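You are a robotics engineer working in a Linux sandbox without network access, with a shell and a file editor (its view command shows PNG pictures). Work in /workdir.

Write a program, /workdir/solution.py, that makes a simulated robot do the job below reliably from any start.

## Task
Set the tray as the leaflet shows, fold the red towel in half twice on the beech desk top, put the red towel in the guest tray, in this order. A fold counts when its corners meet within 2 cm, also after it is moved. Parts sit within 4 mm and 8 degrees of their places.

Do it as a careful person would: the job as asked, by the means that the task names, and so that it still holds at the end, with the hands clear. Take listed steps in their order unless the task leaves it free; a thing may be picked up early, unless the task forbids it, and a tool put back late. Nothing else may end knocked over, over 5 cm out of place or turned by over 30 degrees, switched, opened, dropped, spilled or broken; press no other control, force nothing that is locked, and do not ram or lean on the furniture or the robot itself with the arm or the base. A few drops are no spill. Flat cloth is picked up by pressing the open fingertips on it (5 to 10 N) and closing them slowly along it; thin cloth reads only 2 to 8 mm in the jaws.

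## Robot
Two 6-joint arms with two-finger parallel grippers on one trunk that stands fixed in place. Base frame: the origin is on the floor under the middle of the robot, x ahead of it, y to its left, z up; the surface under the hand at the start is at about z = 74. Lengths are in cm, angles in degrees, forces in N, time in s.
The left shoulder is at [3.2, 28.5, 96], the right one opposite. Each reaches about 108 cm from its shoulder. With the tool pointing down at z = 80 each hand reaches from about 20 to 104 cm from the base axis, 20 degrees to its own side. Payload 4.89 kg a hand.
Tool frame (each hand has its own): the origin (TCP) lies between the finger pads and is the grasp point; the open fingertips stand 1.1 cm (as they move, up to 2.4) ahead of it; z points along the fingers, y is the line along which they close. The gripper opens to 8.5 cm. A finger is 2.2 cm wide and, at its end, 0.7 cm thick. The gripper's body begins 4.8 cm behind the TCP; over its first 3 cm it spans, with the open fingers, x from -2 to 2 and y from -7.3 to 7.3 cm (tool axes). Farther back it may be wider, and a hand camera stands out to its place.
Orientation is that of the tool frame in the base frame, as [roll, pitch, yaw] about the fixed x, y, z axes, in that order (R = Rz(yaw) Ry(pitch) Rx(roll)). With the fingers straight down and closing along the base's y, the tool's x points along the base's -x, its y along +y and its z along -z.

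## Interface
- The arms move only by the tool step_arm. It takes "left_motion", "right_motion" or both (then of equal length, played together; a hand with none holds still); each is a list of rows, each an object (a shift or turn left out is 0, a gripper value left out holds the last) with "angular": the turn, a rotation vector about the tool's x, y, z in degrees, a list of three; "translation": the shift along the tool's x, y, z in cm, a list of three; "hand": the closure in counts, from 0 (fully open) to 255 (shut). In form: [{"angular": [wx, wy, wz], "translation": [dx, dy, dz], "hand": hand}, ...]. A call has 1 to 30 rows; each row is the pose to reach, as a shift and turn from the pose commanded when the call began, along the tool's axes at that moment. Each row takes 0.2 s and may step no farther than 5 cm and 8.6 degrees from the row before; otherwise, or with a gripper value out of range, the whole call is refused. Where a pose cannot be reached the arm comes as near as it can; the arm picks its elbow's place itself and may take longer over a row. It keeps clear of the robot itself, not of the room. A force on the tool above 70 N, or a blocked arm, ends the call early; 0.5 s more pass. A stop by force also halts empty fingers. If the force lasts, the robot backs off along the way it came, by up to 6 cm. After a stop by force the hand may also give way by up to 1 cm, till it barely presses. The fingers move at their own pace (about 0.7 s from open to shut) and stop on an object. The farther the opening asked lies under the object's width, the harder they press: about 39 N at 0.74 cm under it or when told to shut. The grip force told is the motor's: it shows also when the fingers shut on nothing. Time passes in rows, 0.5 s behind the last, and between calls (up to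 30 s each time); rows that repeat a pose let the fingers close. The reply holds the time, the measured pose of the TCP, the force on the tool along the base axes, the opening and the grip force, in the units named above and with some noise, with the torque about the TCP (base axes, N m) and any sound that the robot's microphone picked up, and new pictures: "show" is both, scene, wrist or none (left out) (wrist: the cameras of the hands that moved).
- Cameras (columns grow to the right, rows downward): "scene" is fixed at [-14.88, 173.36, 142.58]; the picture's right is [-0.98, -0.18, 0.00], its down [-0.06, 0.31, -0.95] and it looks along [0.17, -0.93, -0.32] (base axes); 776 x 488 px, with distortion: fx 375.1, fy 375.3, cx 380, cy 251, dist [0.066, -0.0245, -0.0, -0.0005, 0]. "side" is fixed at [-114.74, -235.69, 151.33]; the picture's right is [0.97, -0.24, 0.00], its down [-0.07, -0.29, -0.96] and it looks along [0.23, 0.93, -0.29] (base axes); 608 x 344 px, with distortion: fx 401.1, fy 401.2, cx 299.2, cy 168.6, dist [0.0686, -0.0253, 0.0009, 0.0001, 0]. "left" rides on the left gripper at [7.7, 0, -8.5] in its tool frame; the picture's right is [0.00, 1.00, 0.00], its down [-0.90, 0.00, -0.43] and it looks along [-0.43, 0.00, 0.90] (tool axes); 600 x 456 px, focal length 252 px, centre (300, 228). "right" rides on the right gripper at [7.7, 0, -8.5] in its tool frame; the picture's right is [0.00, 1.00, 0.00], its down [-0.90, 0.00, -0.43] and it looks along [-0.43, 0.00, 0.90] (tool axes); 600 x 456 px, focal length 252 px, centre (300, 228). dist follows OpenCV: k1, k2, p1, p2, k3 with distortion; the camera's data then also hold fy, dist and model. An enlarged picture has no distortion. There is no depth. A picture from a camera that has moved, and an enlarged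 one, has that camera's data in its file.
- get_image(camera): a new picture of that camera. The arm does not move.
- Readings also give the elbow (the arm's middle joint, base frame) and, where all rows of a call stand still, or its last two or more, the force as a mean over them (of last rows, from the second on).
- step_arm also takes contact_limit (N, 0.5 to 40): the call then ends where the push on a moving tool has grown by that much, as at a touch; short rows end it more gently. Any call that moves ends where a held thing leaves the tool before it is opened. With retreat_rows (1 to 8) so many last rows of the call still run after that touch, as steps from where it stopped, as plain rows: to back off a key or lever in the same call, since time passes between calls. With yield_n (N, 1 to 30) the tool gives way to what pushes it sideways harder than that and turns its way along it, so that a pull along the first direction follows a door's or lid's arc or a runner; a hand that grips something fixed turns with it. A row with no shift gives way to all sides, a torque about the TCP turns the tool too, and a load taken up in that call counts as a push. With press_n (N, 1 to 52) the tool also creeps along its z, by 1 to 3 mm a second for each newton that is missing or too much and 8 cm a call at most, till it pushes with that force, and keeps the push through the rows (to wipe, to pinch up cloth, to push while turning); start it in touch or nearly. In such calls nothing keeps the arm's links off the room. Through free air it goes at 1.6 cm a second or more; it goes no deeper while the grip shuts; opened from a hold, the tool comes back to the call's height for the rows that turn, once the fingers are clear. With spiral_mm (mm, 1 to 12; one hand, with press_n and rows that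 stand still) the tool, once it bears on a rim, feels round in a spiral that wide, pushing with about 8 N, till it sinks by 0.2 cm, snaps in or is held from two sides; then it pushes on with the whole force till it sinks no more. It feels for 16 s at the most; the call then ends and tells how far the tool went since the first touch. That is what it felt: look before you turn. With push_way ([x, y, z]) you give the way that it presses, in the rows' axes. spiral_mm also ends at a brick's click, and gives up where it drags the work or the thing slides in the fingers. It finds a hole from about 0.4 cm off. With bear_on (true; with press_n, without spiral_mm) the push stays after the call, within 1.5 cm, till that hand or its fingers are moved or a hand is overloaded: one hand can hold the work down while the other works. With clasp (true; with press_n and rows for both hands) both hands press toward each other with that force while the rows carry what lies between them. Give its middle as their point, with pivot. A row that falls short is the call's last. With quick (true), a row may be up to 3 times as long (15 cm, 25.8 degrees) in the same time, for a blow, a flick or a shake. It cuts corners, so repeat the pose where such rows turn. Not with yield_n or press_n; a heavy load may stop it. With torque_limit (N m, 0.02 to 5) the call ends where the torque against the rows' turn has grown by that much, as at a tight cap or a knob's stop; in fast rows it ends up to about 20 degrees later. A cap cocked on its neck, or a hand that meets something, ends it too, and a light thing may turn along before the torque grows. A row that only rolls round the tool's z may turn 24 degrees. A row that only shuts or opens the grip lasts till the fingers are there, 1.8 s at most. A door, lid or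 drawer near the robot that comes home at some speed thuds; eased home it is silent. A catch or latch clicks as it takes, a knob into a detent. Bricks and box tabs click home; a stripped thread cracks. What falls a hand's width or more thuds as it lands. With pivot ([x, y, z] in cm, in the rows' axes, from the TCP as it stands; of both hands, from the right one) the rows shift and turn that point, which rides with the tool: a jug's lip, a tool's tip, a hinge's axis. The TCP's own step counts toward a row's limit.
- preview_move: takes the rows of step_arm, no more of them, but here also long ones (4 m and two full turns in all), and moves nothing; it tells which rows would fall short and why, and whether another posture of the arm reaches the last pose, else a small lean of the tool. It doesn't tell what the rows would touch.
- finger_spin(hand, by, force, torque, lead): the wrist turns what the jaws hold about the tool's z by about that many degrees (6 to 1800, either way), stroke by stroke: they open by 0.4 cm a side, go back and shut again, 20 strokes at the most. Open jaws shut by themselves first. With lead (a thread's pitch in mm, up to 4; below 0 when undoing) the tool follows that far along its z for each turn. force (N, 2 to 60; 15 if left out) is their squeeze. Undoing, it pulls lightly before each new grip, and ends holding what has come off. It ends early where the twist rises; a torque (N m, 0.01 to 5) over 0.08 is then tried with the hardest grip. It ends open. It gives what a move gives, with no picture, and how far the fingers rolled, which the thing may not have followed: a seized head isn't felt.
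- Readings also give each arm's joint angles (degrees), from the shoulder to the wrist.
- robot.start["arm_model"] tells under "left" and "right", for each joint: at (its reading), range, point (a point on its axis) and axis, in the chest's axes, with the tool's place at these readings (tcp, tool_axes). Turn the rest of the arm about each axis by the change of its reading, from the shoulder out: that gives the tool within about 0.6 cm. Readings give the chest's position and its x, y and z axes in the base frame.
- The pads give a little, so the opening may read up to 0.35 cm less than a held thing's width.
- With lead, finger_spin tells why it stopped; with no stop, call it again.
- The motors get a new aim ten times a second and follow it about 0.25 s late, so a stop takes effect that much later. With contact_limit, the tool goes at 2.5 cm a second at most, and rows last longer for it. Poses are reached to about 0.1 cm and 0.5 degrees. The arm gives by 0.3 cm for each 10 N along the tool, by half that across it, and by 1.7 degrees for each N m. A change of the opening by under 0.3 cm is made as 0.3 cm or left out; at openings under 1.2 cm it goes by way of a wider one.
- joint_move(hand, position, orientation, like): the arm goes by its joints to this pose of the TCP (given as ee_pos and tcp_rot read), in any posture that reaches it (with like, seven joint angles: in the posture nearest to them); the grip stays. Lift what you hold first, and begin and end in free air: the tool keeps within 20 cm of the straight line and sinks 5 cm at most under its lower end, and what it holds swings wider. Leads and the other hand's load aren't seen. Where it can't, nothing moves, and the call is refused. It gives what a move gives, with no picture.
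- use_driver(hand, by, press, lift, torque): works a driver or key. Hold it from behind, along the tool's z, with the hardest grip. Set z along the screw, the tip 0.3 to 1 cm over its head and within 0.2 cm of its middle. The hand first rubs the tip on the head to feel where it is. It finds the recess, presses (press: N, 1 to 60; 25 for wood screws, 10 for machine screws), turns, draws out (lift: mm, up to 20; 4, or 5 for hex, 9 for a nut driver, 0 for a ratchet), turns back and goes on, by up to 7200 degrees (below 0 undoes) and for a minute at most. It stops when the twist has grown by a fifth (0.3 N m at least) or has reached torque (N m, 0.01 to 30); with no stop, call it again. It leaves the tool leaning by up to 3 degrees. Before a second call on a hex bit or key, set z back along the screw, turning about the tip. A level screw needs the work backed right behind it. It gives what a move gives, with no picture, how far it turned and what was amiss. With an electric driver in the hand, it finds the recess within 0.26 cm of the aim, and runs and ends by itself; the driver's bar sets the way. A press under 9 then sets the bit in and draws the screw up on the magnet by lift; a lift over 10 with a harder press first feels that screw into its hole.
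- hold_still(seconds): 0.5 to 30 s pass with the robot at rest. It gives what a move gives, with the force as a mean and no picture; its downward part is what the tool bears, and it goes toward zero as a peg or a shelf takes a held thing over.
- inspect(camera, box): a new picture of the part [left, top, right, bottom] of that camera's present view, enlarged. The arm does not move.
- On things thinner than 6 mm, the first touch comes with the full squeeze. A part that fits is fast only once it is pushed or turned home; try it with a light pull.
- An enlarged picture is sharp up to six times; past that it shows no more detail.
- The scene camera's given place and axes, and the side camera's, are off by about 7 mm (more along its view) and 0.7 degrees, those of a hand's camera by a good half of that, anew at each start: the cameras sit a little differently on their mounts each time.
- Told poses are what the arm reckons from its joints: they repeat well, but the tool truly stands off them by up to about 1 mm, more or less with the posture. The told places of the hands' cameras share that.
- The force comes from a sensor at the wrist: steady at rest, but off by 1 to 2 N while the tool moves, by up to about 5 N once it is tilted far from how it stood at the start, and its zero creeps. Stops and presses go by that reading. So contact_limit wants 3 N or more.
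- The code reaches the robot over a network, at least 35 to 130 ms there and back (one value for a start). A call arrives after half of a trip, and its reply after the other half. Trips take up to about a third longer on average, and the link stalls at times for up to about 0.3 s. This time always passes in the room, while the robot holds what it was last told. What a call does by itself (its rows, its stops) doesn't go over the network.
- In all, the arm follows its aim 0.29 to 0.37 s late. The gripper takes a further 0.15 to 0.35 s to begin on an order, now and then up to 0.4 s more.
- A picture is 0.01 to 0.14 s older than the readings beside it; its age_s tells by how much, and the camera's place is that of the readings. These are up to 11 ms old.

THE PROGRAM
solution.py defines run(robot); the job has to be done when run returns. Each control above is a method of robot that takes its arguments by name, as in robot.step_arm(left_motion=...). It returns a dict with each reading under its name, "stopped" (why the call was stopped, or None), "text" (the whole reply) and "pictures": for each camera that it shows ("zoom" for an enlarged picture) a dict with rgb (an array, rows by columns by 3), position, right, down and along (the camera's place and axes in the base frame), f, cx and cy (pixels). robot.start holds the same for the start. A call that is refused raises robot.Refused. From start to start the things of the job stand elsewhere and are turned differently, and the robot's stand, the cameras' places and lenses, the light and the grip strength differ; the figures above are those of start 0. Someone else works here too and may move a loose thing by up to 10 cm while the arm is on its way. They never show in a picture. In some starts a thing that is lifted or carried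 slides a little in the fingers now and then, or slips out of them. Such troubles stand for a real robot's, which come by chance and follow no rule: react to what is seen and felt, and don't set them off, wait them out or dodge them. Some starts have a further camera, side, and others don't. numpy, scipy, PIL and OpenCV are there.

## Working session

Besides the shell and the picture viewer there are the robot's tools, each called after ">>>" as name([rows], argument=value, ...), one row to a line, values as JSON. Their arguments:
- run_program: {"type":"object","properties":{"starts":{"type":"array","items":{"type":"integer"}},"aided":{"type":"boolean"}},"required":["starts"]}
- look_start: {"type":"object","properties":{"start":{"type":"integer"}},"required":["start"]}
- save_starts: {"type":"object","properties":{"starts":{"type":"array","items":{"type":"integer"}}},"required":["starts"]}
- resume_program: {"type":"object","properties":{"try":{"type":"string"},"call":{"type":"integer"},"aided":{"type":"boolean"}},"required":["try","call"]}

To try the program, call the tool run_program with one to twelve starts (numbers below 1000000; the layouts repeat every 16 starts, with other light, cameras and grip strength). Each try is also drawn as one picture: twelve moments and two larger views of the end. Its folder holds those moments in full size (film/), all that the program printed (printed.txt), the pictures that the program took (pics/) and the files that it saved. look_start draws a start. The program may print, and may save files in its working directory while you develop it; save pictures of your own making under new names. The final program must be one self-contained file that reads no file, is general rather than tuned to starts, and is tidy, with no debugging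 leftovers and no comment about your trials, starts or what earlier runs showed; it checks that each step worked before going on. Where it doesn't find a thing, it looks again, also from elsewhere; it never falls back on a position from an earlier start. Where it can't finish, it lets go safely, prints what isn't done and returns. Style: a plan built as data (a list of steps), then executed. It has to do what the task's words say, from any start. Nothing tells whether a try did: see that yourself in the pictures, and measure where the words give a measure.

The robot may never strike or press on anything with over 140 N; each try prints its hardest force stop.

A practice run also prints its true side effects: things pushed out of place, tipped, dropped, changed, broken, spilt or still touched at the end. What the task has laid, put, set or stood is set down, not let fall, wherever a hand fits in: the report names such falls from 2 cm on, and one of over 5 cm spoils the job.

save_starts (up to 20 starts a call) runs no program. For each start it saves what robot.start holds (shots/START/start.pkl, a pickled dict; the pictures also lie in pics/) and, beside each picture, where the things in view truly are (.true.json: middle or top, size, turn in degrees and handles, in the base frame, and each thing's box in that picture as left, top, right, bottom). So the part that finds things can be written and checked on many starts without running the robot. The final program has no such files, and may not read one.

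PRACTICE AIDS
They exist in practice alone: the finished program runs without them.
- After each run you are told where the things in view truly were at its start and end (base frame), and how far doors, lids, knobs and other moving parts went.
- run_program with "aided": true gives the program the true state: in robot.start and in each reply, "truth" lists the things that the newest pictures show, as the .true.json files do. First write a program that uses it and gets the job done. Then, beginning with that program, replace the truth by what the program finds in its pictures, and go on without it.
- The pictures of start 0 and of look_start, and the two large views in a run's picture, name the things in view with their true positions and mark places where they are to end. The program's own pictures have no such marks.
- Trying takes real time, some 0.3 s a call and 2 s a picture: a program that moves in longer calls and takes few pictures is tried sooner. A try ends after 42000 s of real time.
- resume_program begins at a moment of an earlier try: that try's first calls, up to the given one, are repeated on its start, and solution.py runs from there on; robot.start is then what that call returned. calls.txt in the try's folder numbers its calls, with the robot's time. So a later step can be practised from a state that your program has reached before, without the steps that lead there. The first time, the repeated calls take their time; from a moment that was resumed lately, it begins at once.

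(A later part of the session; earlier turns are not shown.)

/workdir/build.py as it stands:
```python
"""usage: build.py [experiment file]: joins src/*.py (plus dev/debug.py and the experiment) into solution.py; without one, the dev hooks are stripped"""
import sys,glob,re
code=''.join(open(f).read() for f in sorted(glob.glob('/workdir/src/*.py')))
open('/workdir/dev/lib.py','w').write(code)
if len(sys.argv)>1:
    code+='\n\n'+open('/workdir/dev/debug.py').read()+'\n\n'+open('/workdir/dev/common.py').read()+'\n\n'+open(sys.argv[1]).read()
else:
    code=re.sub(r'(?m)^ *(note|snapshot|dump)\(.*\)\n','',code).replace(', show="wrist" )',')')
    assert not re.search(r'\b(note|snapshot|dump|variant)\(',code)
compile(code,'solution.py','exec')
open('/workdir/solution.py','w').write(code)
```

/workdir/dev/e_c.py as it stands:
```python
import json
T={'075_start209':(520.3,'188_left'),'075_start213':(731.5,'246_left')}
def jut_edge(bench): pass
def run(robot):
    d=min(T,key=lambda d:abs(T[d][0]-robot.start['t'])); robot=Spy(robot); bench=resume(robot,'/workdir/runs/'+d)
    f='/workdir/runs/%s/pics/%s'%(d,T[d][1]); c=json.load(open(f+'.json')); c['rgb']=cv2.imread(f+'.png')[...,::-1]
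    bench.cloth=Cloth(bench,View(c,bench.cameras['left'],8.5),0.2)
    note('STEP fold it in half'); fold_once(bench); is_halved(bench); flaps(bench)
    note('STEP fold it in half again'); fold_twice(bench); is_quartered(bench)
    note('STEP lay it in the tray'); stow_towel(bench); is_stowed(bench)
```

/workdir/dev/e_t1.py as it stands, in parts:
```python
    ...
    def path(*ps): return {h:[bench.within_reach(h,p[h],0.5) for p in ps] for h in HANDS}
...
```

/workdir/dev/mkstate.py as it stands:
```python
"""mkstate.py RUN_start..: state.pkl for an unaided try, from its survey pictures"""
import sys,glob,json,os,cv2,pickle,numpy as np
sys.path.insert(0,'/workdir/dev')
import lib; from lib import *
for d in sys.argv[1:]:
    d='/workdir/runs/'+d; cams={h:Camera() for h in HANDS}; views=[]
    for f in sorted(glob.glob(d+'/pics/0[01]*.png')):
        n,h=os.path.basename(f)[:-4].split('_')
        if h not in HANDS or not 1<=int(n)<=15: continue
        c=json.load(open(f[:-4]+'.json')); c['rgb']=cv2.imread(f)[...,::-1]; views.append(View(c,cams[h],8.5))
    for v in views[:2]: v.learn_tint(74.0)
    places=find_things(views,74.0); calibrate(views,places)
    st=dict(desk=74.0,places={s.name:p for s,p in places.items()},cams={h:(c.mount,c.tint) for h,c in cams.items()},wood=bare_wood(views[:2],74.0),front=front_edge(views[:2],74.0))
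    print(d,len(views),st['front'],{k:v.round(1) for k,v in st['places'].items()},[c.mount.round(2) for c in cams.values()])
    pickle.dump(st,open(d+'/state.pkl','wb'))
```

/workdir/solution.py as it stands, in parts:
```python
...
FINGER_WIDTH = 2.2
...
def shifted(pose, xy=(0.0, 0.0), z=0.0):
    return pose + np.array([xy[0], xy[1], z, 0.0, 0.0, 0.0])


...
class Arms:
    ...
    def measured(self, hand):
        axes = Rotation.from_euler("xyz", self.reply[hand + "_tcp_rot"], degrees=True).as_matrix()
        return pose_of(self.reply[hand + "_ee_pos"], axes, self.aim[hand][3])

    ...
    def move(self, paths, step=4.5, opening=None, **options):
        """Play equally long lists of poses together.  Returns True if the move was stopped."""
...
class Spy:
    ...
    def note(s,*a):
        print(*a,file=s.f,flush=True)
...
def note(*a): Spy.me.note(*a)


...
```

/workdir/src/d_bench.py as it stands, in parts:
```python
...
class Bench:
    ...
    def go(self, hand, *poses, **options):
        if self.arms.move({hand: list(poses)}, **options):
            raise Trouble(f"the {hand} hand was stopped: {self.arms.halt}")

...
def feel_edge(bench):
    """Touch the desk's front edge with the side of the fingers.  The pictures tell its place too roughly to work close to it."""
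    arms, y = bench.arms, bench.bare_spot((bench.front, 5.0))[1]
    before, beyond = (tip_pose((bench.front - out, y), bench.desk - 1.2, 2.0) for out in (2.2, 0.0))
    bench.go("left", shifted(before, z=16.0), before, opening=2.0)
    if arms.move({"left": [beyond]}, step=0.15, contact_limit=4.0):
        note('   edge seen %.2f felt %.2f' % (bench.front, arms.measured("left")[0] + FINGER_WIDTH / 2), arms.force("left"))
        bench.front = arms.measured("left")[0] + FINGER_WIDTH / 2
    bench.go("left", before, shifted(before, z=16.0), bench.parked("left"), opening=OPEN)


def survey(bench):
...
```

```bash
cd /workdir; wc -l runs/075_start209/calls.txt runs/075_start213/calls.txt; cat runs/075_start209/printed.txt runs/075_start213/printed.txt | head; cat runs/077_start209/log.txt | cut -c1-260; cat runs/078_start213/log.txt | cut -c1-260; cat runs/075_start209/pics/188_left.json; echo; for d in 209 213; do python - $d <<'E'
import json,glob,sys,os
for f in sorted(glob.glob('/workdir/runs/075_start%s/pics/*_left.json'%sys.argv[1])):
    c=json.load(open(f)); print(os.path.basename(f)[:3],[round(x) for x in c['position']],end=' | ')
print()
E
done
```

```text
 206 runs/075_start209/calls.txt
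 259 runs/075_start213/calls.txt
 465 total
once more: the tea strainer is not between the fingers
STEP fold it in half
#1 10s step_arm t=525.5 | l22 [68.32, 6.01, 112.04] [179.9, -0.1, 179.9] F[0.2, 0.4, 0.5] o8.52 g0 | r22 [61.86, -41.88, 102.22] [-179.7, 0.1, -179.9] F[-0.3, 0.4, -0.3] o8.52 g0 show=wrist
      towel [[55.6, -9.1, 72.7], [57.2, -7.7, 74.3], [55.8, -9.6, 74.6], [55.5, -10.1, 74.7]] 0.26 77.4
#2 11s inspect camera=left box=[167, 40, 351, 180]
   TRUTH [[55.6,-9.1,72.7],[57.2,-7.7,74.3],[55.8,-9.6,74.6],[55.5,-10.1,74.7]] sides 2.7 0.6 / 2.2 2.4 diag 2.0 3.0 all 2.97
   corners [array([55.8 ,  8.75]), array([ 51.96, -10.25])] stripe -0.32
#3 13s step_arm t=528.1 | l17 [57.03, 3.82, 99.82] [151.3, 13.6, 131.0] F[-1.5, 1.2, 0.6] o6.20 g0 | r17 [54.68, -18.61, 96.19] [-150.8, 13.2, -131.0] F[-0.6, -0.2, 0.2] o6.20 g0 show=wrist STOP stopped in row 10 (left hand): the arm was blocked (arm near the 
STEP fold it in half
#1 8s step_arm t=736.0 | l18 [68.18, 6.04, 112.11] [-179.9, 0.4, 179.7] F[-0.8, 0.5, 0.6] o8.50 g0 | r18 [61.83, -42.0, 102.06] [-180.0, -0.2, 179.7] F[0.4, 0.1, -0.1] o8.50 g0 show=wrist
      towel [[57.4, -23.7, 74.3], [59.0, -24.1, 74.9], [60.9, -25.3, 75.6], [62.1, -22.6, 74.9]] 0.22 77.7
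#2 9s inspect camera=left box=[73, 65, 255, 204]
   TRUTH [[57.4,-23.7,74.3],[59.0,-24.1,74.9],[60.9,-25.3,75.6],[62.1,-22.6,74.9]] sides 1.8 3.0 / 4.9 2.4 diag 4.1 3.4 all 4.86
   corners [array([53.29, -7.25]), array([ 53.84, -24.38])] stripe 0.59
#3 11s step_arm t=738.7 | l17 [56.42, -6.28, 99.39] [149.6, 13.0, 128.9] F[-1.7, -1.8, 1.8] o6.23 g0 | r17 [54.28, -26.63, 95.92] [-149.5, 12.7, -129.4] F[-0.9, 1.0, 0.8] o6.23 g0 show=wrist STOP stopped in row 10 (left hand): the arm was blocked (arm near the
{"position": [66.59, 5.89, 120.48], "right": [-0.0046, 1.0, -0.0035], "down": [0.9035, 0.0057, 0.4286], "along": [0.4286, -0.0012, -0.9036], "f": 251.9, "cx": 300.0, "cy": 228.0, "age_s": 0.032}
000 [48, 8, 115] | 001 [69, 23, 124] | 013 [73, -7, 101] | 015 [67, -20, 103] | 074 [67, 24, 120] | 075 [66, 11, 86] | 098 [67, 6, 121] | 099 [82, -2, 83] | 122 [67, 6, 120] | 123 [59, 14, 85] | 136 [67, 6, 120] | 140 [69, 7, 120] | 142 [62, 23, 86] | 162 [67, 6, 120] | 167 [66, 5, 120] | 168 [57, 21, 86] | 188 [67, 6, 120] | 189 [59, 6, 92] | 190 [56, 23, 86] | 195 [61, 6, 121] | 208 [66, 33, 96] | 210 [66, 33, 96] | 214 [56, 10, 120] | 223 [59, 29, 86] | 235 [54, 42, 111] | 249 [54, 42, 111] | 
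000 [48, 20, 109] | 001 [69, 23, 124] | 014 [75, -2, 101] | 015 [69, -15, 103] | 081 [66, 24, 120] | 082 [66, 21, 85] | 104 [66, 6, 120] | 106 [65, 13, 85] | 119 [67, 6, 120] | 120 [63, 30, 85] | 133 [67, 6, 120] | 135 [60, 28, 85] | 156 [67, 6, 120] | 157 [87, 33, 85] | 170 [66, 6, 120] | 171 [61, 26, 85] | 183 [66, 6, 120] | 184 [57, -15, 85] | 203 [67, 6, 120] | 204 [61, 13, 85] | 217 [66, 6, 120] | 221 [68, 8, 120] | 222 [62, 26, 86] | 242 [66, 6, 120] | 246 [65, 6, 120] | 247 [59, 6, 92] | 248 [55, 21, 86] | 254 [60, 6, 120] | 266 [66, 33, 96] | 268 [66, 33, 96] | 272 [55, 11, 120] | 281 [59, 30, 85] | 292 [54, 42, 110] | 306 [54, 42, 110] | 
```

```bash
cd /workdir && python - <<'E'
import re
L=open('runs/065_start192/log.txt').read().split('\n'); t0=0; out=[]
for l in L:
    m=re.match(r'#(\d+) \S+ step_arm t=(\S+)',l)
    if m: t=float(m.group(2)); out.append('%.1f'%(t-t0)); t0=t
    elif l.startswith('STEP'): out.append('\n['+l[5:]+']')
    elif re.match(r'\s+(clamped|corners \[arr|tails|curls|touch left|scooped|flat)',l): out.append('<'+l.split()[0]+'>')
s=' '.join(out); print(s[s.index('[smooth'):])
for d,a in (('209',125),('213',175)):
    T=[(int(l.split()[0]),float(l.split()[1])) for l in open('runs/075_start%s/calls.txt'%d)]
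    print(d,' '.join('%d:%.1f'%(T[i][0],T[i][1]-T[i-1][1]) for i in range(a,len(T))))
E
```

```text
[smooth its corners] 3.0 3.9 1.6 2.8 3.2 <touch> 1.6 3.0 1.7 4.2 1.3 2.0 2.5 1.3 1.6 1.7 <clamped> 3.8 1.3 1.9 4.3 1.5 2.3 3.5 <flat?> 2.2 <curls> <flat?> 
[fold it in half] 3.2 <touch> 1.6 2.1 1.7 2.7 <corners> 4.2 1.3 2.1 2.6 1.3 1.5 1.5 <clamped> 2.3 3.1 4.2 2.1 <tails> 3.6 1.9 2.9 3.5 
[fold it in half again] <corners> 5.1 1.3 2.1 1.0 1.2 2.8 1.5 <clamped> 2.8 <touch> 1.6 2.1 5.9 <scooped> 3.5 3.5 1.7 1.9 1.9 2.8 4.0 
[lay it in the tray] 5.2 1.5 2.1 0.9 1.3 2.7 1.7 <clamped> 4.1 4.1 4.3 1.9 2.9 2.9
209 126:2.4 127:3.5 128:3.0 129:4.0 130:1.7 131:2.8 132:3.0 133:1.7 134:1.5 135:2.2 136:1.7 137:4.2 138:1.3 139:2.7 140:3.0 141:1.3 142:1.7 143:1.7 144:3.8 145:1.3 146:2.0 147:4.3 148:1.6 149:2.3 150:3.6 151:2.2 152:3.3 153:1.6 154:1.6 155:1.9 156:1.8 157:2.7 158:4.2 159:1.4 160:2.5 161:3.0 162:1.3 163:1.7 164:1.7 165:2.4 166:3.1 167:4.2 168:2.1 169:2.5 170:2.3 171:3.7 172:1.9 173:3.0 174:3.5 175:5.1 176:1.3 177:2.6 178:1.1 179:1.4 180:2.8 181:1.7 182:3.0 183:1.6 184:1.5 185:2.2 186:2.2 187:3.6 188:3.5 189:1.8 190:1.9 191:2.0 192:2.9 193:4.0 194:5.2 195:1.6 196:2.3 197:1.9 198:1.3 199:2.8 200:2.4 201:4.4 202:4.1 203:4.4 204:1.9 205:3.0 206:2.7
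213 176:3.0 177:2.6 178:3.9 179:1.8 180:2.5 181:3.3 182:1.6 183:1.6 184:3.3 185:1.8 186:4.1 187:1.4 188:2.5 189:3.0 190:1.3 191:1.6 192:2.2 193:3.7 194:1.4 195:2.0 196:4.3 197:1.6 198:2.3 199:3.6 200:2.8 201:4.0 202:1.7 203:2.8 204:2.2 205:3.2 206:1.7 207:1.5 208:2.0 209:1.7 210:2.8 211:4.2 212:1.3 213:2.6 214:3.0 215:1.3 216:1.6 217:1.5 218:2.4 219:3.1 220:4.2 221:2.1 222:2.5 223:2.4 224:3.6 225:1.9 226:3.0 227:3.5 228:5.3 229:1.6 230:2.5 231:1.3 232:1.3 233:2.8 234:1.5 235:3.0 236:1.6 237:1.5 238:2.8 239:6.0 240:4.4 241:3.6 242:1.7 243:2.0 244:2.8 245:2.9 246:4.0 247:5.0 248:1.4 249:2.3 250:1.8 251:1.4 252:2.7 253:2.2 254:4.1 255:4.2 256:4.3 257:2.0 258:2.9 259:3.0
```

```bash
cd /workdir; a=$(sed -n 157p runs/075_start209/calls.txt | cut -d' ' -f2); b=$(sed -n 210p runs/075_start213/calls.txt | cut -d' ' -f2); sed -i "s/(520.3,/($a,/; s/(731.5,/($b,/" dev/e_c.py; head -2 dev/e_c.py; python build.py dev/e_c.py
```

```text
import json
T={'075_start209':(422.8,'188_left'),'075_start213':(613.8,'246_left')}
```

>>> resume_program(try="075_start209", call=157, aided=true)

```text
start 209: the program ran to its end; ended at 557 s after 56 calls; force stops 0; side effects: none; picture: runs/079_start209/film.png
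truly, at the start (base frame, cm): clay cup middle [71.5, -27.1, 77.6], turned 155.0 degrees; tea strainer middle [82.7, -26.6, 76.4], turned -173.0 degrees; clay lid middle [64.7, -17.9, 75.5], turned 22.0 degrees; sugar pot middle [87.7, -17.8, 76.8], turned -62.0 degrees; red towel middle [80.9, 11.9, 75.8], its own corners [[72.4, 11.2, 75.2], [78.4, 2.6, 74.1], [93.9, 21.8, 74.1], [77.5, 28.7, 74.1]], 42% lying open; beech desk top top [87.8, -11.0, 74.0], turned -90.0 degrees; guest tray top [74.0, -45.5, 74.5], turned -90.0 degrees; guest tray middle [79.6, -45.5, 75.0], turned -90.0 degrees
truly, at the end (base frame, cm): clay cup middle [92.1, -50.0, 78.1], turned 155.0 degrees; tea strainer middle [92.1, -50.1, 80.1], turned -169.0 degrees; clay lid middle [92.2, -50.1, 83.4], turned 21.0 degrees; sugar pot middle [92.2, -40.6, 77.3], turned -56.0 degrees; red towel middle [74.2, -45.8, 75.3], its own corners [[64.7, -39.2, 74.6], [65.0, -39.9, 74.8], [64.6, -40.2, 75.0], [64.5, -40.0, 75.1]], 25% lying open; beech desk top top [87.8, -11.0, 74.0], turned -90.0 degrees; guest tray top [74.0, -45.5, 74.5], turned -90.0 degrees; guest tray middle [79.6, -45.5, 75.0], turned -90.0 degrees
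```

```bash
cd /workdir; cut -c1-250 runs/079_start209/log.txt | sed -E 's/ show=wrist//' | head -120
```

```text
STEP fold it in half
#1 1s step_arm t=424.1 | l2 [68.31, 5.95, 112.08] [180.0, 0.2, 180.0] F[-0.1, 0.5, 0.3] o8.52 g0 | r2 [62.03, -42.02, 101.92] [179.8, -0.1, 179.9] F[-0.1, 0.6, -0.2] o8.52 g0
      towel [[82.1, -13.5, 74.7], [56.2, -13.0, 72.6], [55.0, 25.9, 73.0], [82.4, 25.8, 74.2]] 1.0 74.8
#2 2s inspect camera=left box=[158, 31, 448, 251]
   TRUTH [[82.1,-13.5,74.7],[56.2,-13.0,72.6],[55.0,25.9,73.0],[82.4,25.8,74.2]] sides 26.0 27.4 / 39.3 38.9 diag 47.9 46.8 all 47.85
   corners [array([54.4 , 25.75]), array([ 54.65, -13.5 ])] stripe -0.32
#3 6s step_arm t=428.4 | l17 [51.83, 20.22, 74.62] [107.1, 0.2, 108.1] F[-1.8, 1.6, 0.0] o6.24 g0 | r17 [51.78, -8.2, 74.59] [-107.1, 0.0, -107.7] F[0.0, -0.2, 0.8] o6.20 g0
#4 7s step_arm t=429.7 | l3 [55.31, 21.37, 74.58] [107.2, 0.2, 108.1] F[-2.3, 1.7, -0.5] o6.24 g0 | r3 [55.36, -9.3, 74.54] [-107.2, 0.0, -107.7] F[0.0, 0.0, 0.3] o6.20 g0
#5 12s step_arm t=432.3 | l9 [54.8, 21.3, 77.55] [107.2, 0.2, 108.1] F[-2.3, 1.9, 0.4] o6.24 g0 | r9 [54.86, -9.14, 77.55] [-106.8, 0.1, -108.0] F[0.1, -0.8, 0.4] o6.20 g0
      towel [[82.1, -13.5, 74.7], [55.8, -12.8, 72.8], [54.7, 25.9, 73.6], [82.4, 25.8, 74.2]] 1.0 74.8
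#6 20s step_arm t=435.3 | l11 [53.71, 20.91, 75.45] [107.0, -0.2, 108.1] F[-2.1, 1.9, 0.7] o1.60 g0 | r11 [53.63, -8.69, 75.36] [-106.8, 0.1, -108.0] F[0.5, -0.2, 0.6] o1.64 g0 
#7 23s step_arm t=436.6 | l3 [54.41, 21.19, 75.44] [107.0, -0.2, 108.2] F[-2.0, 1.7, 0.0] o1.60 g0 | r3 [54.39, -8.98, 75.49] [-106.8, 0.1, -108.0] F[-0.1, -0.1, 0.3] o1.64 g0
      towel [[82.1, -13.5, 74.7], [55.9, -12.8, 72.9], [54.7, 25.9, 73.7], [82.4, 25.8, 74.2]] 1.0 74.8
#8 28s step_arm t=438.5 | l2 [54.32, 21.21, 75.04] [107.0, -0.1, 108.2] F[-2.2, 1.6, 0.3] o0.81 g0 | r2 [54.32, -8.93, 75.01] [-106.8, 0.1, -108.0] F[-0.1, -0.8, 1.1] o0.88 g0 
#9 34s step_arm t=440.6 | l7 [54.31, 23.76, 75.05] [107.0, -0.1, 108.2] F[-2.1, 1.9, 0.3] o0.81 g0 | r7 [54.33, -11.49, 75.0] [-106.8, 0.1, -108.0] F[-0.4, -0.1, -0.2] o0.88 g0
      towel [[82.1, -13.5, 74.7], [55.1, -13.5, 74.2], [54.8, 26.0, 74.4], [82.4, 25.8, 74.2]] 1.0 74.8
#10 40s step_arm t=442.4 | l2 [54.3, 23.76, 75.06] [107.2, 0.3, 108.2] F[-2.0, 1.9, 0.3] o0.16 g45 | r2 [54.33, -11.49, 75.0] [-106.8, 0.1, -108.0] F[-0.1, -0.3, 0.6] o0.16 g44
      towel [[82.1, -13.5, 74.7], [55.2, -13.5, 74.6], [54.8, 26.0, 74.7], [82.4, 25.8, 74.2]] 1.0 75.1
   clamped [0.16, 0.16]
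#11 52s step_arm t=444.8 | l8 [60.78, 23.75, 90.76] [138.2, -13.7, 101.8] F[-1.0, 0.5, -0.5] o0.16 g45 | r8 [60.93, -11.39, 90.77] [-138.6, -13.7, -101.6] F[-0.6, -0.2, -0.2] o0.16 g45
      towel [[80.2, -12.9, 74.8], [61.5, -13.5, 90.1], [61.2, 26.1, 90.4], [80.2, 25.7, 74.2]] 0.71 90.4
#12 71s step_arm t=447.9 | l12 [51.93, 28.18, 104.75] [169.3, -17.5, 93.1] F[0.2, -0.4, 0.0] o0.16 g45 | r12 [52.03, -6.9, 105.04] [-169.3, -18.0, -93.2] F[0.0, 0.1, 0.2] o0.16 g45
      towel [[56.2, -8.6, 77.6], [52.2, -9.0, 104.3], [52.0, 30.5, 104.3], [54.2, 30.1, 76.7]] 0.13 104.4
#13 93s step_arm t=452.1 | l17 [79.36, 28.08, 77.81] [179.9, -17.9, 90.0] F[-0.8, -0.3, 0.4] o0.16 g45 | r17 [79.62, -7.07, 77.76] [179.8, -18.1, -90.2] F[-0.9, 0.4, 0.7] o0.16 g45
      towel [[55.7, -9.4, 73.2], [79.6, -9.1, 77.0], [79.4, 30.4, 77.3], [55.3, 30.1, 73.1]] 0.93 77.4
#14 102s step_arm t=454.3 | l7 [67.97, 28.13, 85.33] [169.5, -17.9, 93.0] F[0.1, 0.2, -0.2] o0.16 g45 | r7 [67.99, -7.08, 85.46] [-169.7, -17.7, -93.2] F[0.0, -0.2, 0.2] o0.16 g45
      towel [[56.0, -9.3, 72.8], [68.1, -9.1, 84.7], [68.1, 30.4, 84.9], [55.4, 30.1, 73.0]] 0.62 84.9
   tails [26.5 26.5] [array([ 0.22, -0.38]), array([ 0.34, -0.12])]
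#15 119s step_arm t=457.9 | l14 [55.48, 27.85, 76.74] [133.9, -12.5, 102.8] F[-0.8, 0.8, 0.5] o0.16 g45 | r14 [55.39, -7.29, 76.74] [-133.8, -12.5, -102.9] F[0.6, -0.3, 1.4] o0.16 g45
      towel [[55.1, -9.1, 72.9], [55.9, -9.3, 76.3], [55.8, 30.1, 76.4], [55.0, 30.1, 73.2]] 0.5 76.5
#16 125s step_arm t=459.9 | l6 [56.84, 27.96, 77.9] [133.7, -12.4, 102.9] F[-1.4, 0.8, 0.1] o3.48 g0 | r6 [56.67, -7.39, 77.81] [-133.6, -12.6, -102.9] F[-0.2, -0.3, 0.5] o3.52 g0 
#17 131s step_arm t=462.8 | l11 [51.32, 25.38, 88.84] [133.7, -12.4, 102.9] F[-1.1, 1.2, 0.3] o3.48 g0 | r11 [51.22, -4.77, 88.91] [-133.6, -12.6, -102.9] F[0.0, -0.6, 0.3] o3.52 g0
      towel [[55.3, -9.0, 72.4], [55.4, -7.9, 73.5], [54.9, 29.9, 73.4], [55.0, 30.0, 72.6]] 0.5 75.4
#18 134s step_arm t=466.4 | l14 [63.13, 10.26, 112.0] [180.0, -0.1, -179.9] F[-0.1, -0.1, 0.3] o8.52 g0 | r14 [62.02, -41.93, 102.09] [-179.8, 0.0, -179.9] F[-0.1, 0.5, -0.5] o8.52 g0
#19 134s inspect camera=left box=[162, 33, 439, 243]
   TRUTH [[55.3,-9.0,72.4],[55.4,-7.9,73.5],[54.9,29.9,73.4],[55.0,30.0,72.6]] sides 1.6 0.8 / 39.0 37.8 diag 38.9 37.9 all 39.00
   folded? share 0.494 [61.4 10.3] [13.7 39.1] 0.0 [13.  12.6 39.7 39.3] even 0.62
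   half left top 13.60 jut 2.40
   half right top 13.39 jut 2.19
      corners [np.float64(-0.35), np.float64(-0.88), np.float64(-0.0), np.float64(-0.0)]
STEP fold it in half again
   corners [array([54.4, 30. ]), array([54.61, -9.25])]
#20 137s step_arm t=471.5 | r21 [52.16, 25.83, 74.61] [-107.1, 0.1, -90.0] F[0.2, -0.8, 0.6] o6.24 g0
#21 139s step_arm t=472.9 | r3 [55.57, 25.81, 74.59] [-107.1, 0.1, -90.0] F[-0.5, -1.2, 0.4] o6.24 g0
#22 144s step_arm t=475.4 | r9 [55.12, 25.8, 77.58] [-107.1, 0.1, -90.0] F[0.2, -0.5, -0.2] o6.24 g0
      towel [[55.3, -9.0, 72.4], [55.4, -7.9, 73.5], [54.6, 29.9, 74.3], [54.3, 29.9, 74.0]] 0.5 75.4
#23 149s step_arm t=477.3 | r2 [54.88, 25.8, 77.21] [-107.0, 0.1, -90.0] F[0.3, -0.5, 0.6] o5.53 g0 
#24 153s step_arm t=478.6 | r3 [55.62, 25.78, 77.23] [-107.1, 0.1, -90.0] F[0.2, -0.7, 0.6] o5.53 g0
      towel [[55.3, -9.0, 72.4], [55.4, -7.9, 73.5], [54.7, 29.9, 74.3], [54.4, 29.8, 74.0]] 0.5 75.4
#25 160s step_arm t=481.6 | r11 [54.59, 25.76, 75.05] [-107.1, 0.0, -90.0] F[0.1, -0.4, 0.5] o1.04 g0 
#26 166s step_arm t=483.7 | r7 [54.54, 28.4, 75.08] [-107.1, 0.0, -90.0] F[-0.2, -0.6, 0.6] o1.04 g0
      towel [[55.3, -9.0, 72.4], [55.4, -7.9, 73.5], [54.8, 30.0, 74.7], [54.5, 30.0, 74.6]] 0.5 75.4
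#27 172s step_arm t=485.5 | r2 [54.53, 28.4, 75.11] [-107.1, 0.0, -90.0] F[-0.2, -0.3, 1.7] o0.23 g44
      towel [[55.3, -9.0, 72.4], [55.4, -7.9, 73.5], [54.8, 30.0, 75.1], [54.6, 30.0, 75.0]] 0.5 75.4
   clamped [0.23]
#28 183s step_arm t=488.4 | l11 [66.65, 28.83, 77.21] [-177.2, -0.1, 180.0] F[0.3, 0.2, 1.1] o4.04 g0
   touch left [66.6 28.7] changed 0.01
#29 189s step_arm t=490.1 | l4 [66.64, 28.84, 76.71] [-177.2, 0.0, 180.0] F[-0.3, 0.1, 1.7] o4.04 g0 press_n=7.0
#30 195s step_arm t=491.6 | l4 [66.63, 28.76, 76.33] [-177.3, 0.0, 180.0] F[-0.4, 0.2, 3.7] o4.04 g1 press_n=7.0
#31 202s step_arm t=493.2 | l4 [66.63, 28.75, 76.33] [-177.4, 0.0, -180.0] F[-1.1, -0.1, 6.6] o4.04 g0 press_n=7.0
#32 214s step_arm t=496.0 | l7 [66.69, 27.49, 76.55] [-177.0, 0.4, 180.0] F[0.2, 2.0, 7.9] o0.92 g1 press_n=7.0
#33 222s step_arm t=497.6 | l2 [66.69, 27.45, 76.56] [-176.9, 0.4, 179.9] F[-1.6, 1.1, 8.5] o0.48 g29 press_n=7.0
   scooped 0.48
#34 239s step_arm t=501.1 | l14 [67.01, 10.87, 88.01] [179.8, -4.4, -179.9] F[-2.7, 0.1, 0.4] o0.48 g29 | r14 [54.98, 10.53, 88.41] [-179.1, 65.2, -179.3] F[2.4, -0.9, 0.5] o0.23 g45 
#35 259s step_arm t=504.9 | l14 [67.04, -5.64, 77.87] [179.8, -8.3, -179.7] F[-7.2, -2.7, -1.5] o0.48 g29 | r14 [55.71, -7.35, 76.93] [124.3, -0.1, 90.1] F[6.2, 3.0, 2.6] o0.29 g45 
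#36 267s step_arm t=506.6 | l5 [67.27, -7.0, 78.38] [179.8, -8.1, 180.0] F[-0.6, 0.3, 0.5] o3.04 g0 
#37 276s step_arm t=508.6 | l6 [67.31, -8.55, 84.29] [179.8, -8.1, 179.9] F[-0.6, 0.3, 0.2] o3.04 g0 
#38 283s step_arm t=510.5 | r6 [56.65, -7.44, 78.13] [124.8, 0.2, 90.1] F[-0.4, -0.1, 0.2] o3.56 g0 
#39 288s step_arm t=513.5 | r11 [50.69, -7.39, 89.23] [124.8, 0.2, 90.1] F[0.2, -0.4, 0.2] o3.56 g0
      towel [[55.4, -8.9, 72.7], [55.2, -8.9, 73.3], [55.1, -9.3, 74.7], [55.0, -9.8, 75.1]] 0.26 76.6
#40 291s step_arm t=517.4 | l16 [62.09, 42.01, 102.08] [-180.0, -0.3, 179.9] F[0.1, -0.3, 0.2] o8.52 g0 | r16 [61.62, -1.21, 112.02] [180.0, -0.2, 179.7] F[-0.3, 0.0, -0.7] o8.52 g0
#41 291s inspect camera=right box=[226, 87, 388, 211]
   TRUTH [[55.4,-8.9,72.7],[55.2,-8.9,73.3],[55.1,-9.3,74.7],[55.0,-9.8,75.1]] sides 0.6 0.6 / 2.6 1.5 diag 2.1 2.0 all 2.59
   folded? share 0.252 [61.3  0.2] [13.9 19.4] 2.0 [14.  13.3 19.5 19.2] even 0.66
STEP lay it in the tray
   tray [ 74.25 -45.5 ] guess [ 74.  -45.3] score 0.70
#42 295s step_arm t=522.7 | r22 [51.72, -7.32, 74.64] [-107.2, -0.1, -67.9] F[-0.2, -0.4, 0.0] o6.24 g0
#43 296s step_arm t=524.1 | r3 [55.21, -5.85, 74.63] [-107.2, -0.1, -67.9] F[-0.1, -1.0, -0.3] o6.24 g0
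#44 301s step_arm t=526.5 | r8 [55.03, -5.95, 77.63] [-107.2, -0.1, -67.9] F[-0.4, -0.4, 0.2] o6.24 g0
      towel [[54.6, -9.0, 74.2], [54.9, -8.9, 74.4], [55.2, -9.4, 74.9], [55.0, -9.8, 75.1]] 0.27 76.6
#45 306s step_arm t=528.3 | r2 [54.83, -6.03, 77.3] [-107.2, 0.0, -67.9] F[0.3, -0.9, 0.3] o5.53 g0 
#46 310s step_arm t=529.6 | r3 [55.29, -5.87, 77.17] [-107.2, 0.0, -67.9] F[-0.6, -0.8, 0.2] o5.53 g0
      towel [[54.7, -8.9, 73.9], [55.0, -8.9, 74.1], [55.1, -9.4, 74.6], [55.0, -9.8, 74.9]] 0.27 76.6
#47 319s step_arm t=532.4 | r10 [54.36, -6.26, 75.19] [-106.8, 0.1, -68.0] F[0.2, -0.8, 0.1] o1.33 g0 
#48 326s step_arm t=534.5 | r7 [54.36, -8.8, 75.24] [-106.8, 0.1, -68.0] F[-0.2, -0.3, 0.6] o1.33 g0
      towel [[54.7, -9.2, 74.6], [55.0, -9.1, 74.7], [55.2, -9.5, 74.7], [55.1, -9.9, 75.1]] 0.27 76.6
#49 332s step_arm t=536.3 | r2 [54.38, -8.79, 75.29] [-106.6, 0.2, -68.0] F[0.8, 0.0, 2.6] o0.40 g45
      towel [[54.8, -9.1, 75.1], [55.1, -9.1, 75.1], [55.3, -9.5, 75.1], [55.1, -9.9, 75.3]] 0.27 76.6
   clamped [0.4]
#50 351s step_arm t=540.7 | r18 [67.03, -15.09, 101.16] [-160.7, -25.4, -68.8] F[0.1, 0.4, 0.2] o0.40 g45
      towel [[67.2, -15.7, 101.1], [67.5, -15.7, 100.7], [67.7, -16.1, 101.0], [67.7, -16.2, 101.5]] 0.09 101.5
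#51 366s step_arm t=544.8 | r17 [84.89, -50.49, 101.54] [-155.7, -34.5, -134.4] F[-0.1, 0.6, -0.4] o0.40 g45
      towel [[84.5, -50.8, 101.6], [84.6, -51.2, 101.2], [84.3, -51.5, 101.6], [84.2, -51.6, 102.1]] 0.1 102.1
#52 383s step_arm t=549.2 | r18 [66.13, -39.46, 77.68] [-133.3, -27.4, -146.1] F[1.7, -0.6, 3.2] o0.40 g44
      towel [[65.8, -39.8, 77.6], [65.9, -40.2, 77.4], [65.6, -40.4, 77.7], [65.2, -40.4, 78.2]] 0.24 78.2
#53 393s step_arm t=551.1 | r6 [67.26, -40.22, 78.64] [-133.7, -27.1, -145.8] F[-0.1, 0.6, -0.1] o3.52 g0 
#54 399s step_arm t=554.1 | r11 [66.23, -34.31, 89.61] [-133.7, -27.1, -145.8] F[0.0, 1.1, 0.3] o3.52 g0
      towel [[64.7, -39.2, 74.6], [65.0, -39.9, 74.8], [64.6, -40.2, 75.0], [64.5, -40.0, 75.1]] 0.25 77.4
#55 402s step_arm t=557.1 | l11 [62.09, 41.99, 102.09] [179.9, -0.3, 179.9] F[0.2, -0.3, 0.9] o8.52 g0 | r11 [74.23, -45.51, 111.92] [179.9, 0.0, 179.9] F[0.2, 0.7, -0.9] o8.52 g0
#56 402s inspect camera=right box=[193, 73, 396, 227]
   TRUTH [[64.7,-39.2,74.6],[65.0,-39.9,74.8],[64.6,-40.2,75.0],[64.5,-40.0,75.1]] sides 0.8 0.2 / 1.0 0.5 diag 1.1 0.6 all 1.08
   tray [ 74.25 -45.75] guess [ 74.2 -45.5] score 0.85
   stowed? [10.    8.25]
   folded? share 0.257 [ 74.5 -46.5] [19.  14.5] 1.4 [19.5 17.8 14.5 14.9] even 0.61
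```

>>> resume_program(try="075_start213", call=210, aided=true)

```text
start 213: the program ran to its end; ended at 762 s after 57 calls; force stops 0; side effects: none; picture: runs/080_start213/film.png
truly, at the start (base frame, cm): clay cup middle [84.5, -23.9, 77.6], turned -34.0 degrees; tea strainer middle [74.6, -9.5, 76.4], turned -85.0 degrees; clay lid middle [71.9, -18.8, 75.5], turned 94.0 degrees; sugar pot middle [83.0, -13.6, 76.8], turned 22.0 degrees; red towel middle [81.9, 25.1, 75.9], its own corners [[73.5, 22.8, 74.1], [80.5, 15.5, 74.1], [90.8, 37.2, 74.1], [75.0, 34.7, 75.5]], 31% lying open; beech desk top top [87.8, -6.0, 74.0], turned -90.0 degrees; guest tray top [74.0, -40.5, 74.5], turned -90.0 degrees; guest tray middle [79.6, -40.5, 75.0], turned -90.0 degrees
truly, at the end (base frame, cm): clay cup middle [92.1, -45.0, 78.1], turned -24.0 degrees; tea strainer middle [92.1, -45.1, 80.1], turned -79.0 degrees; clay lid middle [92.2, -45.1, 83.4], turned 94.0 degrees; sugar pot middle [92.1, -35.6, 77.3], turned 26.0 degrees; red towel middle [73.9, -40.8, 74.9], its own corners [[64.4, -34.4, 74.9], [64.4, -34.0, 74.8], [64.4, -34.4, 75.8], [64.4, -34.7, 75.1]], 26% lying open; beech desk top top [87.8, -6.0, 74.0], turned -90.0 degrees; guest tray top [74.0, -40.5, 74.5], turned -90.0 degrees; guest tray middle [79.6, -40.5, 75.0], turned -90.0 degrees
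```

```bash
cd /workdir; d=$(ls -d runs/0* | tail -1); grep -vE "inspect" $d/log.txt | sed -E 's/^(#[0-9]+) .*/\1/' | cut -c1-150 | tr '\n' ' ' | sed -E 's/ +/ /g; s/(#[0-9]+ towel|STEP)/\n\1/g'
```

```text
STEP fold it in half 
#1 towel [[55.8, -13.4, 72.5], [82.0, -13.1, 74.1], [82.7, 26.3, 74.5], [56.0, 24.4, 76.4]] 0.98 76.4 TRUTH [[55.8,-13.4,72.5],[82.0,-13.1,74.1],[82.7,26.3,74.5],[56.0,24.4,76.4]] sides 26.3 26.8 / 38.0 39.4 diag 48.0 45.7 all 48.00 corners [array([54.79, 25.88]), array([ 54.59, -13.25])] stripe 0.59 #3 #4 
#5 towel [[54.9, -13.1, 73.4], [82.0, -13.1, 74.1], [82.7, 26.3, 74.5], [56.0, 24.7, 76.4]] 0.99 76.4 #6 
#7 towel [[54.9, -13.1, 73.4], [82.0, -13.1, 74.1], [82.7, 26.3, 74.5], [55.9, 24.9, 76.2]] 0.99 76.2 #8 
#9 towel [[54.8, -13.3, 74.2], [82.0, -13.1, 74.1], [82.7, 26.3, 74.5], [55.3, 26.1, 74.7]] 0.99 74.8 
#10 towel [[54.9, -13.3, 74.6], [82.0, -13.1, 74.1], [82.7, 26.3, 74.5], [55.2, 26.0, 74.6]] 0.99 74.9 clamped [0.21, 0.21] 
#11 towel [[61.3, -13.4, 90.3], [80.0, -12.9, 74.1], [80.7, 25.8, 74.5], [61.5, 26.1, 90.0]] 0.72 90.4 
#12 towel [[52.1, -9.1, 104.4], [51.4, -7.8, 77.1], [52.5, 30.5, 76.5], [52.1, 30.3, 104.1]] 0.09 104.4 
#13 towel [[79.5, -9.1, 77.1], [55.6, -9.4, 74.7], [54.7, 29.8, 71.9], [79.8, 30.2, 76.8]] 0.95 77.2 
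#14 towel [[68.0, -9.1, 84.8], [55.5, -9.4, 74.6], [55.8, 29.5, 70.7], [68.1, 30.2, 84.7]] 0.62 84.9 tails [26.5 26.5] [array([-1.53, -0.69]), array([ 0.35, -0.69])] 
#15 towel [[79.5, -9.1, 77.2], [55.4, -8.5, 74.6], [55.4, 30.8, 73.5], [81.3, 30.2, 76.9]] 0.96 77.3 
#16 towel [[68.1, -9.1, 84.9], [55.4, -8.5, 74.6], [55.4, 30.7, 73.3], [68.1, 30.2, 84.7]] 0.62 84.9 tails [28. 26.5] [array([0.18, 0.19]), array([0.3 , 0.06])] 
#17 towel [[55.8, -8.9, 76.3], [55.2, -8.4, 74.7], [55.4, 30.6, 73.1], [55.8, 30.3, 76.1]] 0.52 76.3 #18 
#19 towel [[54.8, -8.9, 73.8], [54.6, -8.5, 73.8], [55.4, 30.6, 73.1], [55.6, 29.9, 75.8]] 0.52 75.8 #20 TRUTH [[54.8,-8.9,73.8],[54.6,-8.5,73.8],[55.4,30.6,73.1],[55.6,29.9,75.8]] sides 0.4 2.8 / 38.9 39.1 diag 39.5 38.5 all 39.51 folded? share 0.499 [61.7 10.6] [13.4 39.3] -0.7 [13.5 13.2 39.8 39.5] even 0.61 half left top 13.39 jut 1.69 half right top 13.49 jut 2.29 corners [np.float64(-0.0), np.float64(-0.09), np.float64(-0.02), np.float64(-0.0)] 
STEP fold it in half again corners [array([55.11, 30.5 ]), array([54.51, -9. ])] #22 #23 
#24 towel [[54.8, -8.9, 73.9], [54.6, -8.5, 73.8], [55.1, 30.6, 73.7], [55.7, 30.0, 75.8]] 0.52 75.8 #25 
#26 towel [[54.8, -8.9, 73.9], [54.6, -8.5, 73.8], [55.1, 30.6, 73.8], [55.7, 30.0, 75.8]] 0.52 75.8 #27 
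#28 towel [[54.8, -8.9, 73.9], [54.6, -8.5, 73.8], [55.1, 30.7, 74.4], [55.5, 30.3, 75.1]] 0.53 75.1 
#29 towel [[54.8, -8.9, 73.9], [54.6, -8.5, 73.8], [55.3, 30.7, 74.8], [55.4, 30.4, 74.9]] 0.52 75.1 clamped [0.32] 
#30 towel [[54.8, -8.9, 73.9], [54.6, -8.5, 73.8], [55.3, 30.7, 74.9], [55.4, 30.4, 74.9]] 0.52 75.1 touch left [67.2 29.2] changed 0.02 #31 #32 #33 #34 scooped 1.08 #35 #36 #37 #38 #39 
#40 towel [[55.1, -8.9, 73.9], [54.9, -8.4, 73.7], [54.9, -9.1, 75.7], [55.2, -8.6, 74.3]] 0.25 76.5 #41 TRUTH [[55.1,-8.9,73.9],[54.9,-8.4,73.7],[54.9,-9.1,75.7],[55.2,-8.6,74.3]] sides 0.6 1.5 / 0.5 2.1 diag 1.8 0.7 all 2.12 folded? share 0.245 [61.5 0.9] [13.5 19.4] 1.8 [13.8 13.3 19.5 19.4] even 0.63 
STEP lay it in the tray tray [ 74.25 -40.25] guess [ 74. -40.3] score 0.86 #43 #44 
#45 towel [[55.1, -8.9, 74.6], [54.9, -8.6, 74.6], [55.1, -9.1, 76.2], [55.2, -8.7, 74.8]] 0.25 76.5 #46 
#47 towel [[55.1, -8.9, 74.5], [55.0, -8.6, 74.5], [55.1, -9.1, 76.2], [55.3, -8.7, 74.7]] 0.25 76.5 #48 
#49 towel [[55.1, -9.0, 74.7], [55.0, -8.7, 74.6], [54.9, -9.2, 75.5], [55.3, -8.9, 74.8]] 0.25 76.5 
#50 towel [[55.2, -9.0, 75.0], [55.1, -8.6, 74.9], [54.9, -9.2, 75.4], [55.3, -9.0, 75.1]] 0.25 76.5 clamped [0.56] 
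#51 towel [[66.6, -12.3, 101.2], [66.3, -12.1, 101.1], [66.6, -12.1, 101.6], [66.7, -12.2, 101.1]] 0.09 101.6 
#52 towel [[84.2, -46.0, 101.8], [84.3, -45.7, 101.7], [84.2, -46.1, 102.2], [84.1, -46.4, 101.7]] 0.08 102.2 
#53 towel [[65.4, -35.0, 77.6], [65.5, -34.7, 77.5], [65.2, -35.0, 78.2], [65.2, -35.3, 77.7]] 0.26 78.2 #54 
#55 towel [[64.4, -34.4, 74.9], [64.4, -34.0, 74.8], [64.4, -34.4, 75.8], [64.4, -34.7, 75.1]] 0.26 76.6 #56 TRUTH [[64.4,-34.4,74.9],[64.4,-34.0,74.8],[64.4,-34.4,75.8],[64.4,-34.7,75.1]] sides 0.4 0.8 / 0.4 1.1 diag 0.9 0.8 all 1.08 tray [ 74.25 -40.5 ] guess [ 74.2 -40.2] score 0.90 stowed? [10.25 8. ] folded? share 0.264 [ 74.1 -41.3] [19.8 14.1] 0.9 [20. 19.5 14.4 14.2] even 0.59 
```

```bash
cd /workdir && python - <<'E'
p='src/d_bench.py'; s=open(p).read()
a=s.index('    if arms.move({"left": [beyond]}'); b=s.index('    bench.go("left", before, shifted(before')
s=s[:a]+'''    arms.move({"left": [beyond]}, step=0.15, contact_limit=4.0)
    felt = arms.measured("left")[0] + FINGER_WIDTH / 2
    note('   edge seen %.2f felt %.2f' % (bench.front, felt))
    if abs(felt - bench.front) < 0.7:
        bench.front = felt
'''+s[b:]
open(p,'w').write(s)
E
python build.py && cp solution.py dev/old/solution_081.py && rm -rf dev/old/src_081 && cp -r src dev/old/src_081 && grep -n "def feel_edge" -A13 solution.py && grep -n "^def clamp" -A36 solution.py; python -m pyflakes solution.py 2>&1 | head
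```

```text
647:def feel_edge(bench):
648-    """Touch the desk's front edge with the side of the fingers.  The pictures tell its place too roughly to work close to it."""
649-    arms, y = bench.arms, bench.bare_spot((bench.front, 5.0))[1]
650-    before, beyond = (tip_pose((bench.front - out, y), bench.desk - 1.2, 2.0) for out in (2.2, 0.0))
651-    bench.go("left", shifted(before, z=16.0), before, opening=2.0)
652-    arms.move({"left": [beyond]}, step=0.15, contact_limit=4.0)
653-    felt = arms.measured("left")[0] + FINGER_WIDTH / 2
654-    if abs(felt - bench.front) < 0.7:
655-        bench.front = felt
656-    bench.go("left", before, shifted(before, z=16.0), bench.parked("left"), opening=OPEN)
657-
658-
659-def survey(bench):
660-    """Find the parts and the rings from several sides, and calibrate the hand cameras on them."""
1292:def clamp(bench, places, layers):
1293-    """Take the layers that jut out over the desk's edge flat between the jaws.  Places are {hand: (place, way)}.  Returns where.
1294-
1295-    The lower finger rises along the arc that lifts their drooping edge, and only then slides in under them.  That is done
1296-    beside the corner; the half shut jaws then run along the edge to it, which irons out a tip that curls up or down.
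1297-    """
1298-    arms = bench.arms
1299-
1300-    def before_edge(xy, way, distance):
1301-        return xy + way * (bench.front - distance - FINGER_WIDTH / 2 * abs(way[1]) - xy[0]) / way[0]
1302-
1303-    def poses(distance, height, opening, lean=73.0, beside=2.6):
1304-        inward = {hand: np.sign(bench.cloth.box.centre[1] - xy[1]) * LEFT for hand, (xy, _) in places.items()}
1305-        return {hand: opened(level(bench, before_edge(xy + beside * inward[hand], way, distance), height, way, lean, ROLL[hand]), opening)
1306-                for hand, (xy, way) in places.items()}
1307-
1308-    wide, out, narrow = 6.2, (0.5 if layers == 4 else 0.8), 0.7 + 0.15 * layers
1309-    slot = 1.6 if layers == 1 else 5.5  # a single layer would rear up before a finger that is pushed under it
1310-    bench.go_both(along_path([poses(6.5, 15.0, wide, 50.0), poses(3.8, -2.9, wide)]), opening=wide)
1311-    bench.go_both(along_path([poses(0.3, -2.9, wide)]), step=2.0)
1312-    bench.go_both(along_path([poses(*place, wide) for place in ((0.2, -2.1), (0.05, -1.5), (0.7 * out, -0.8), (out, 0.1))]), step=0.45)
1313-    arms.grip_moving(poses(out, 0.0, slot), wide, slot)
1314-    bench.go_both(along_path([poses(0.05, 0.0, slot)]), step=0.45)
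1315-    arms.grip_moving(poses(0.05, -0.1, narrow), slot, narrow)
1316-    bench.go_both(along_path([poses(0.05, -0.1, narrow, beside=0.0)]), step=0.5)
1317-    arms.grip(list(places), 0.0, 0.0)
1318-    if max(np.linalg.norm(arms.force(hand)) for hand in places) > 12.0:
1319-        raise Trouble("the jaws have caught the desk")
1320-    if not all(holds_cloth(bench, hand, layers) for hand in places):
1321-        raise Trouble("the jaws did not close on all layers of the towel")
1322-    return {hand: before_edge(*place, 0.05) for hand, place in places.items()}
1323-
1324-
1325-def unclamp(bench, hands):
1326-    """Open the jaws upward and draw the lower fingers level out from under the cloth."""
1327-    poses = {hand: opened(bench.arms.pose(hand), 3.5) for hand in hands}
1328-    bench.arms.grip_moving(poses, 0.9, 3.5)
python3.13: No module named pyflakes
```

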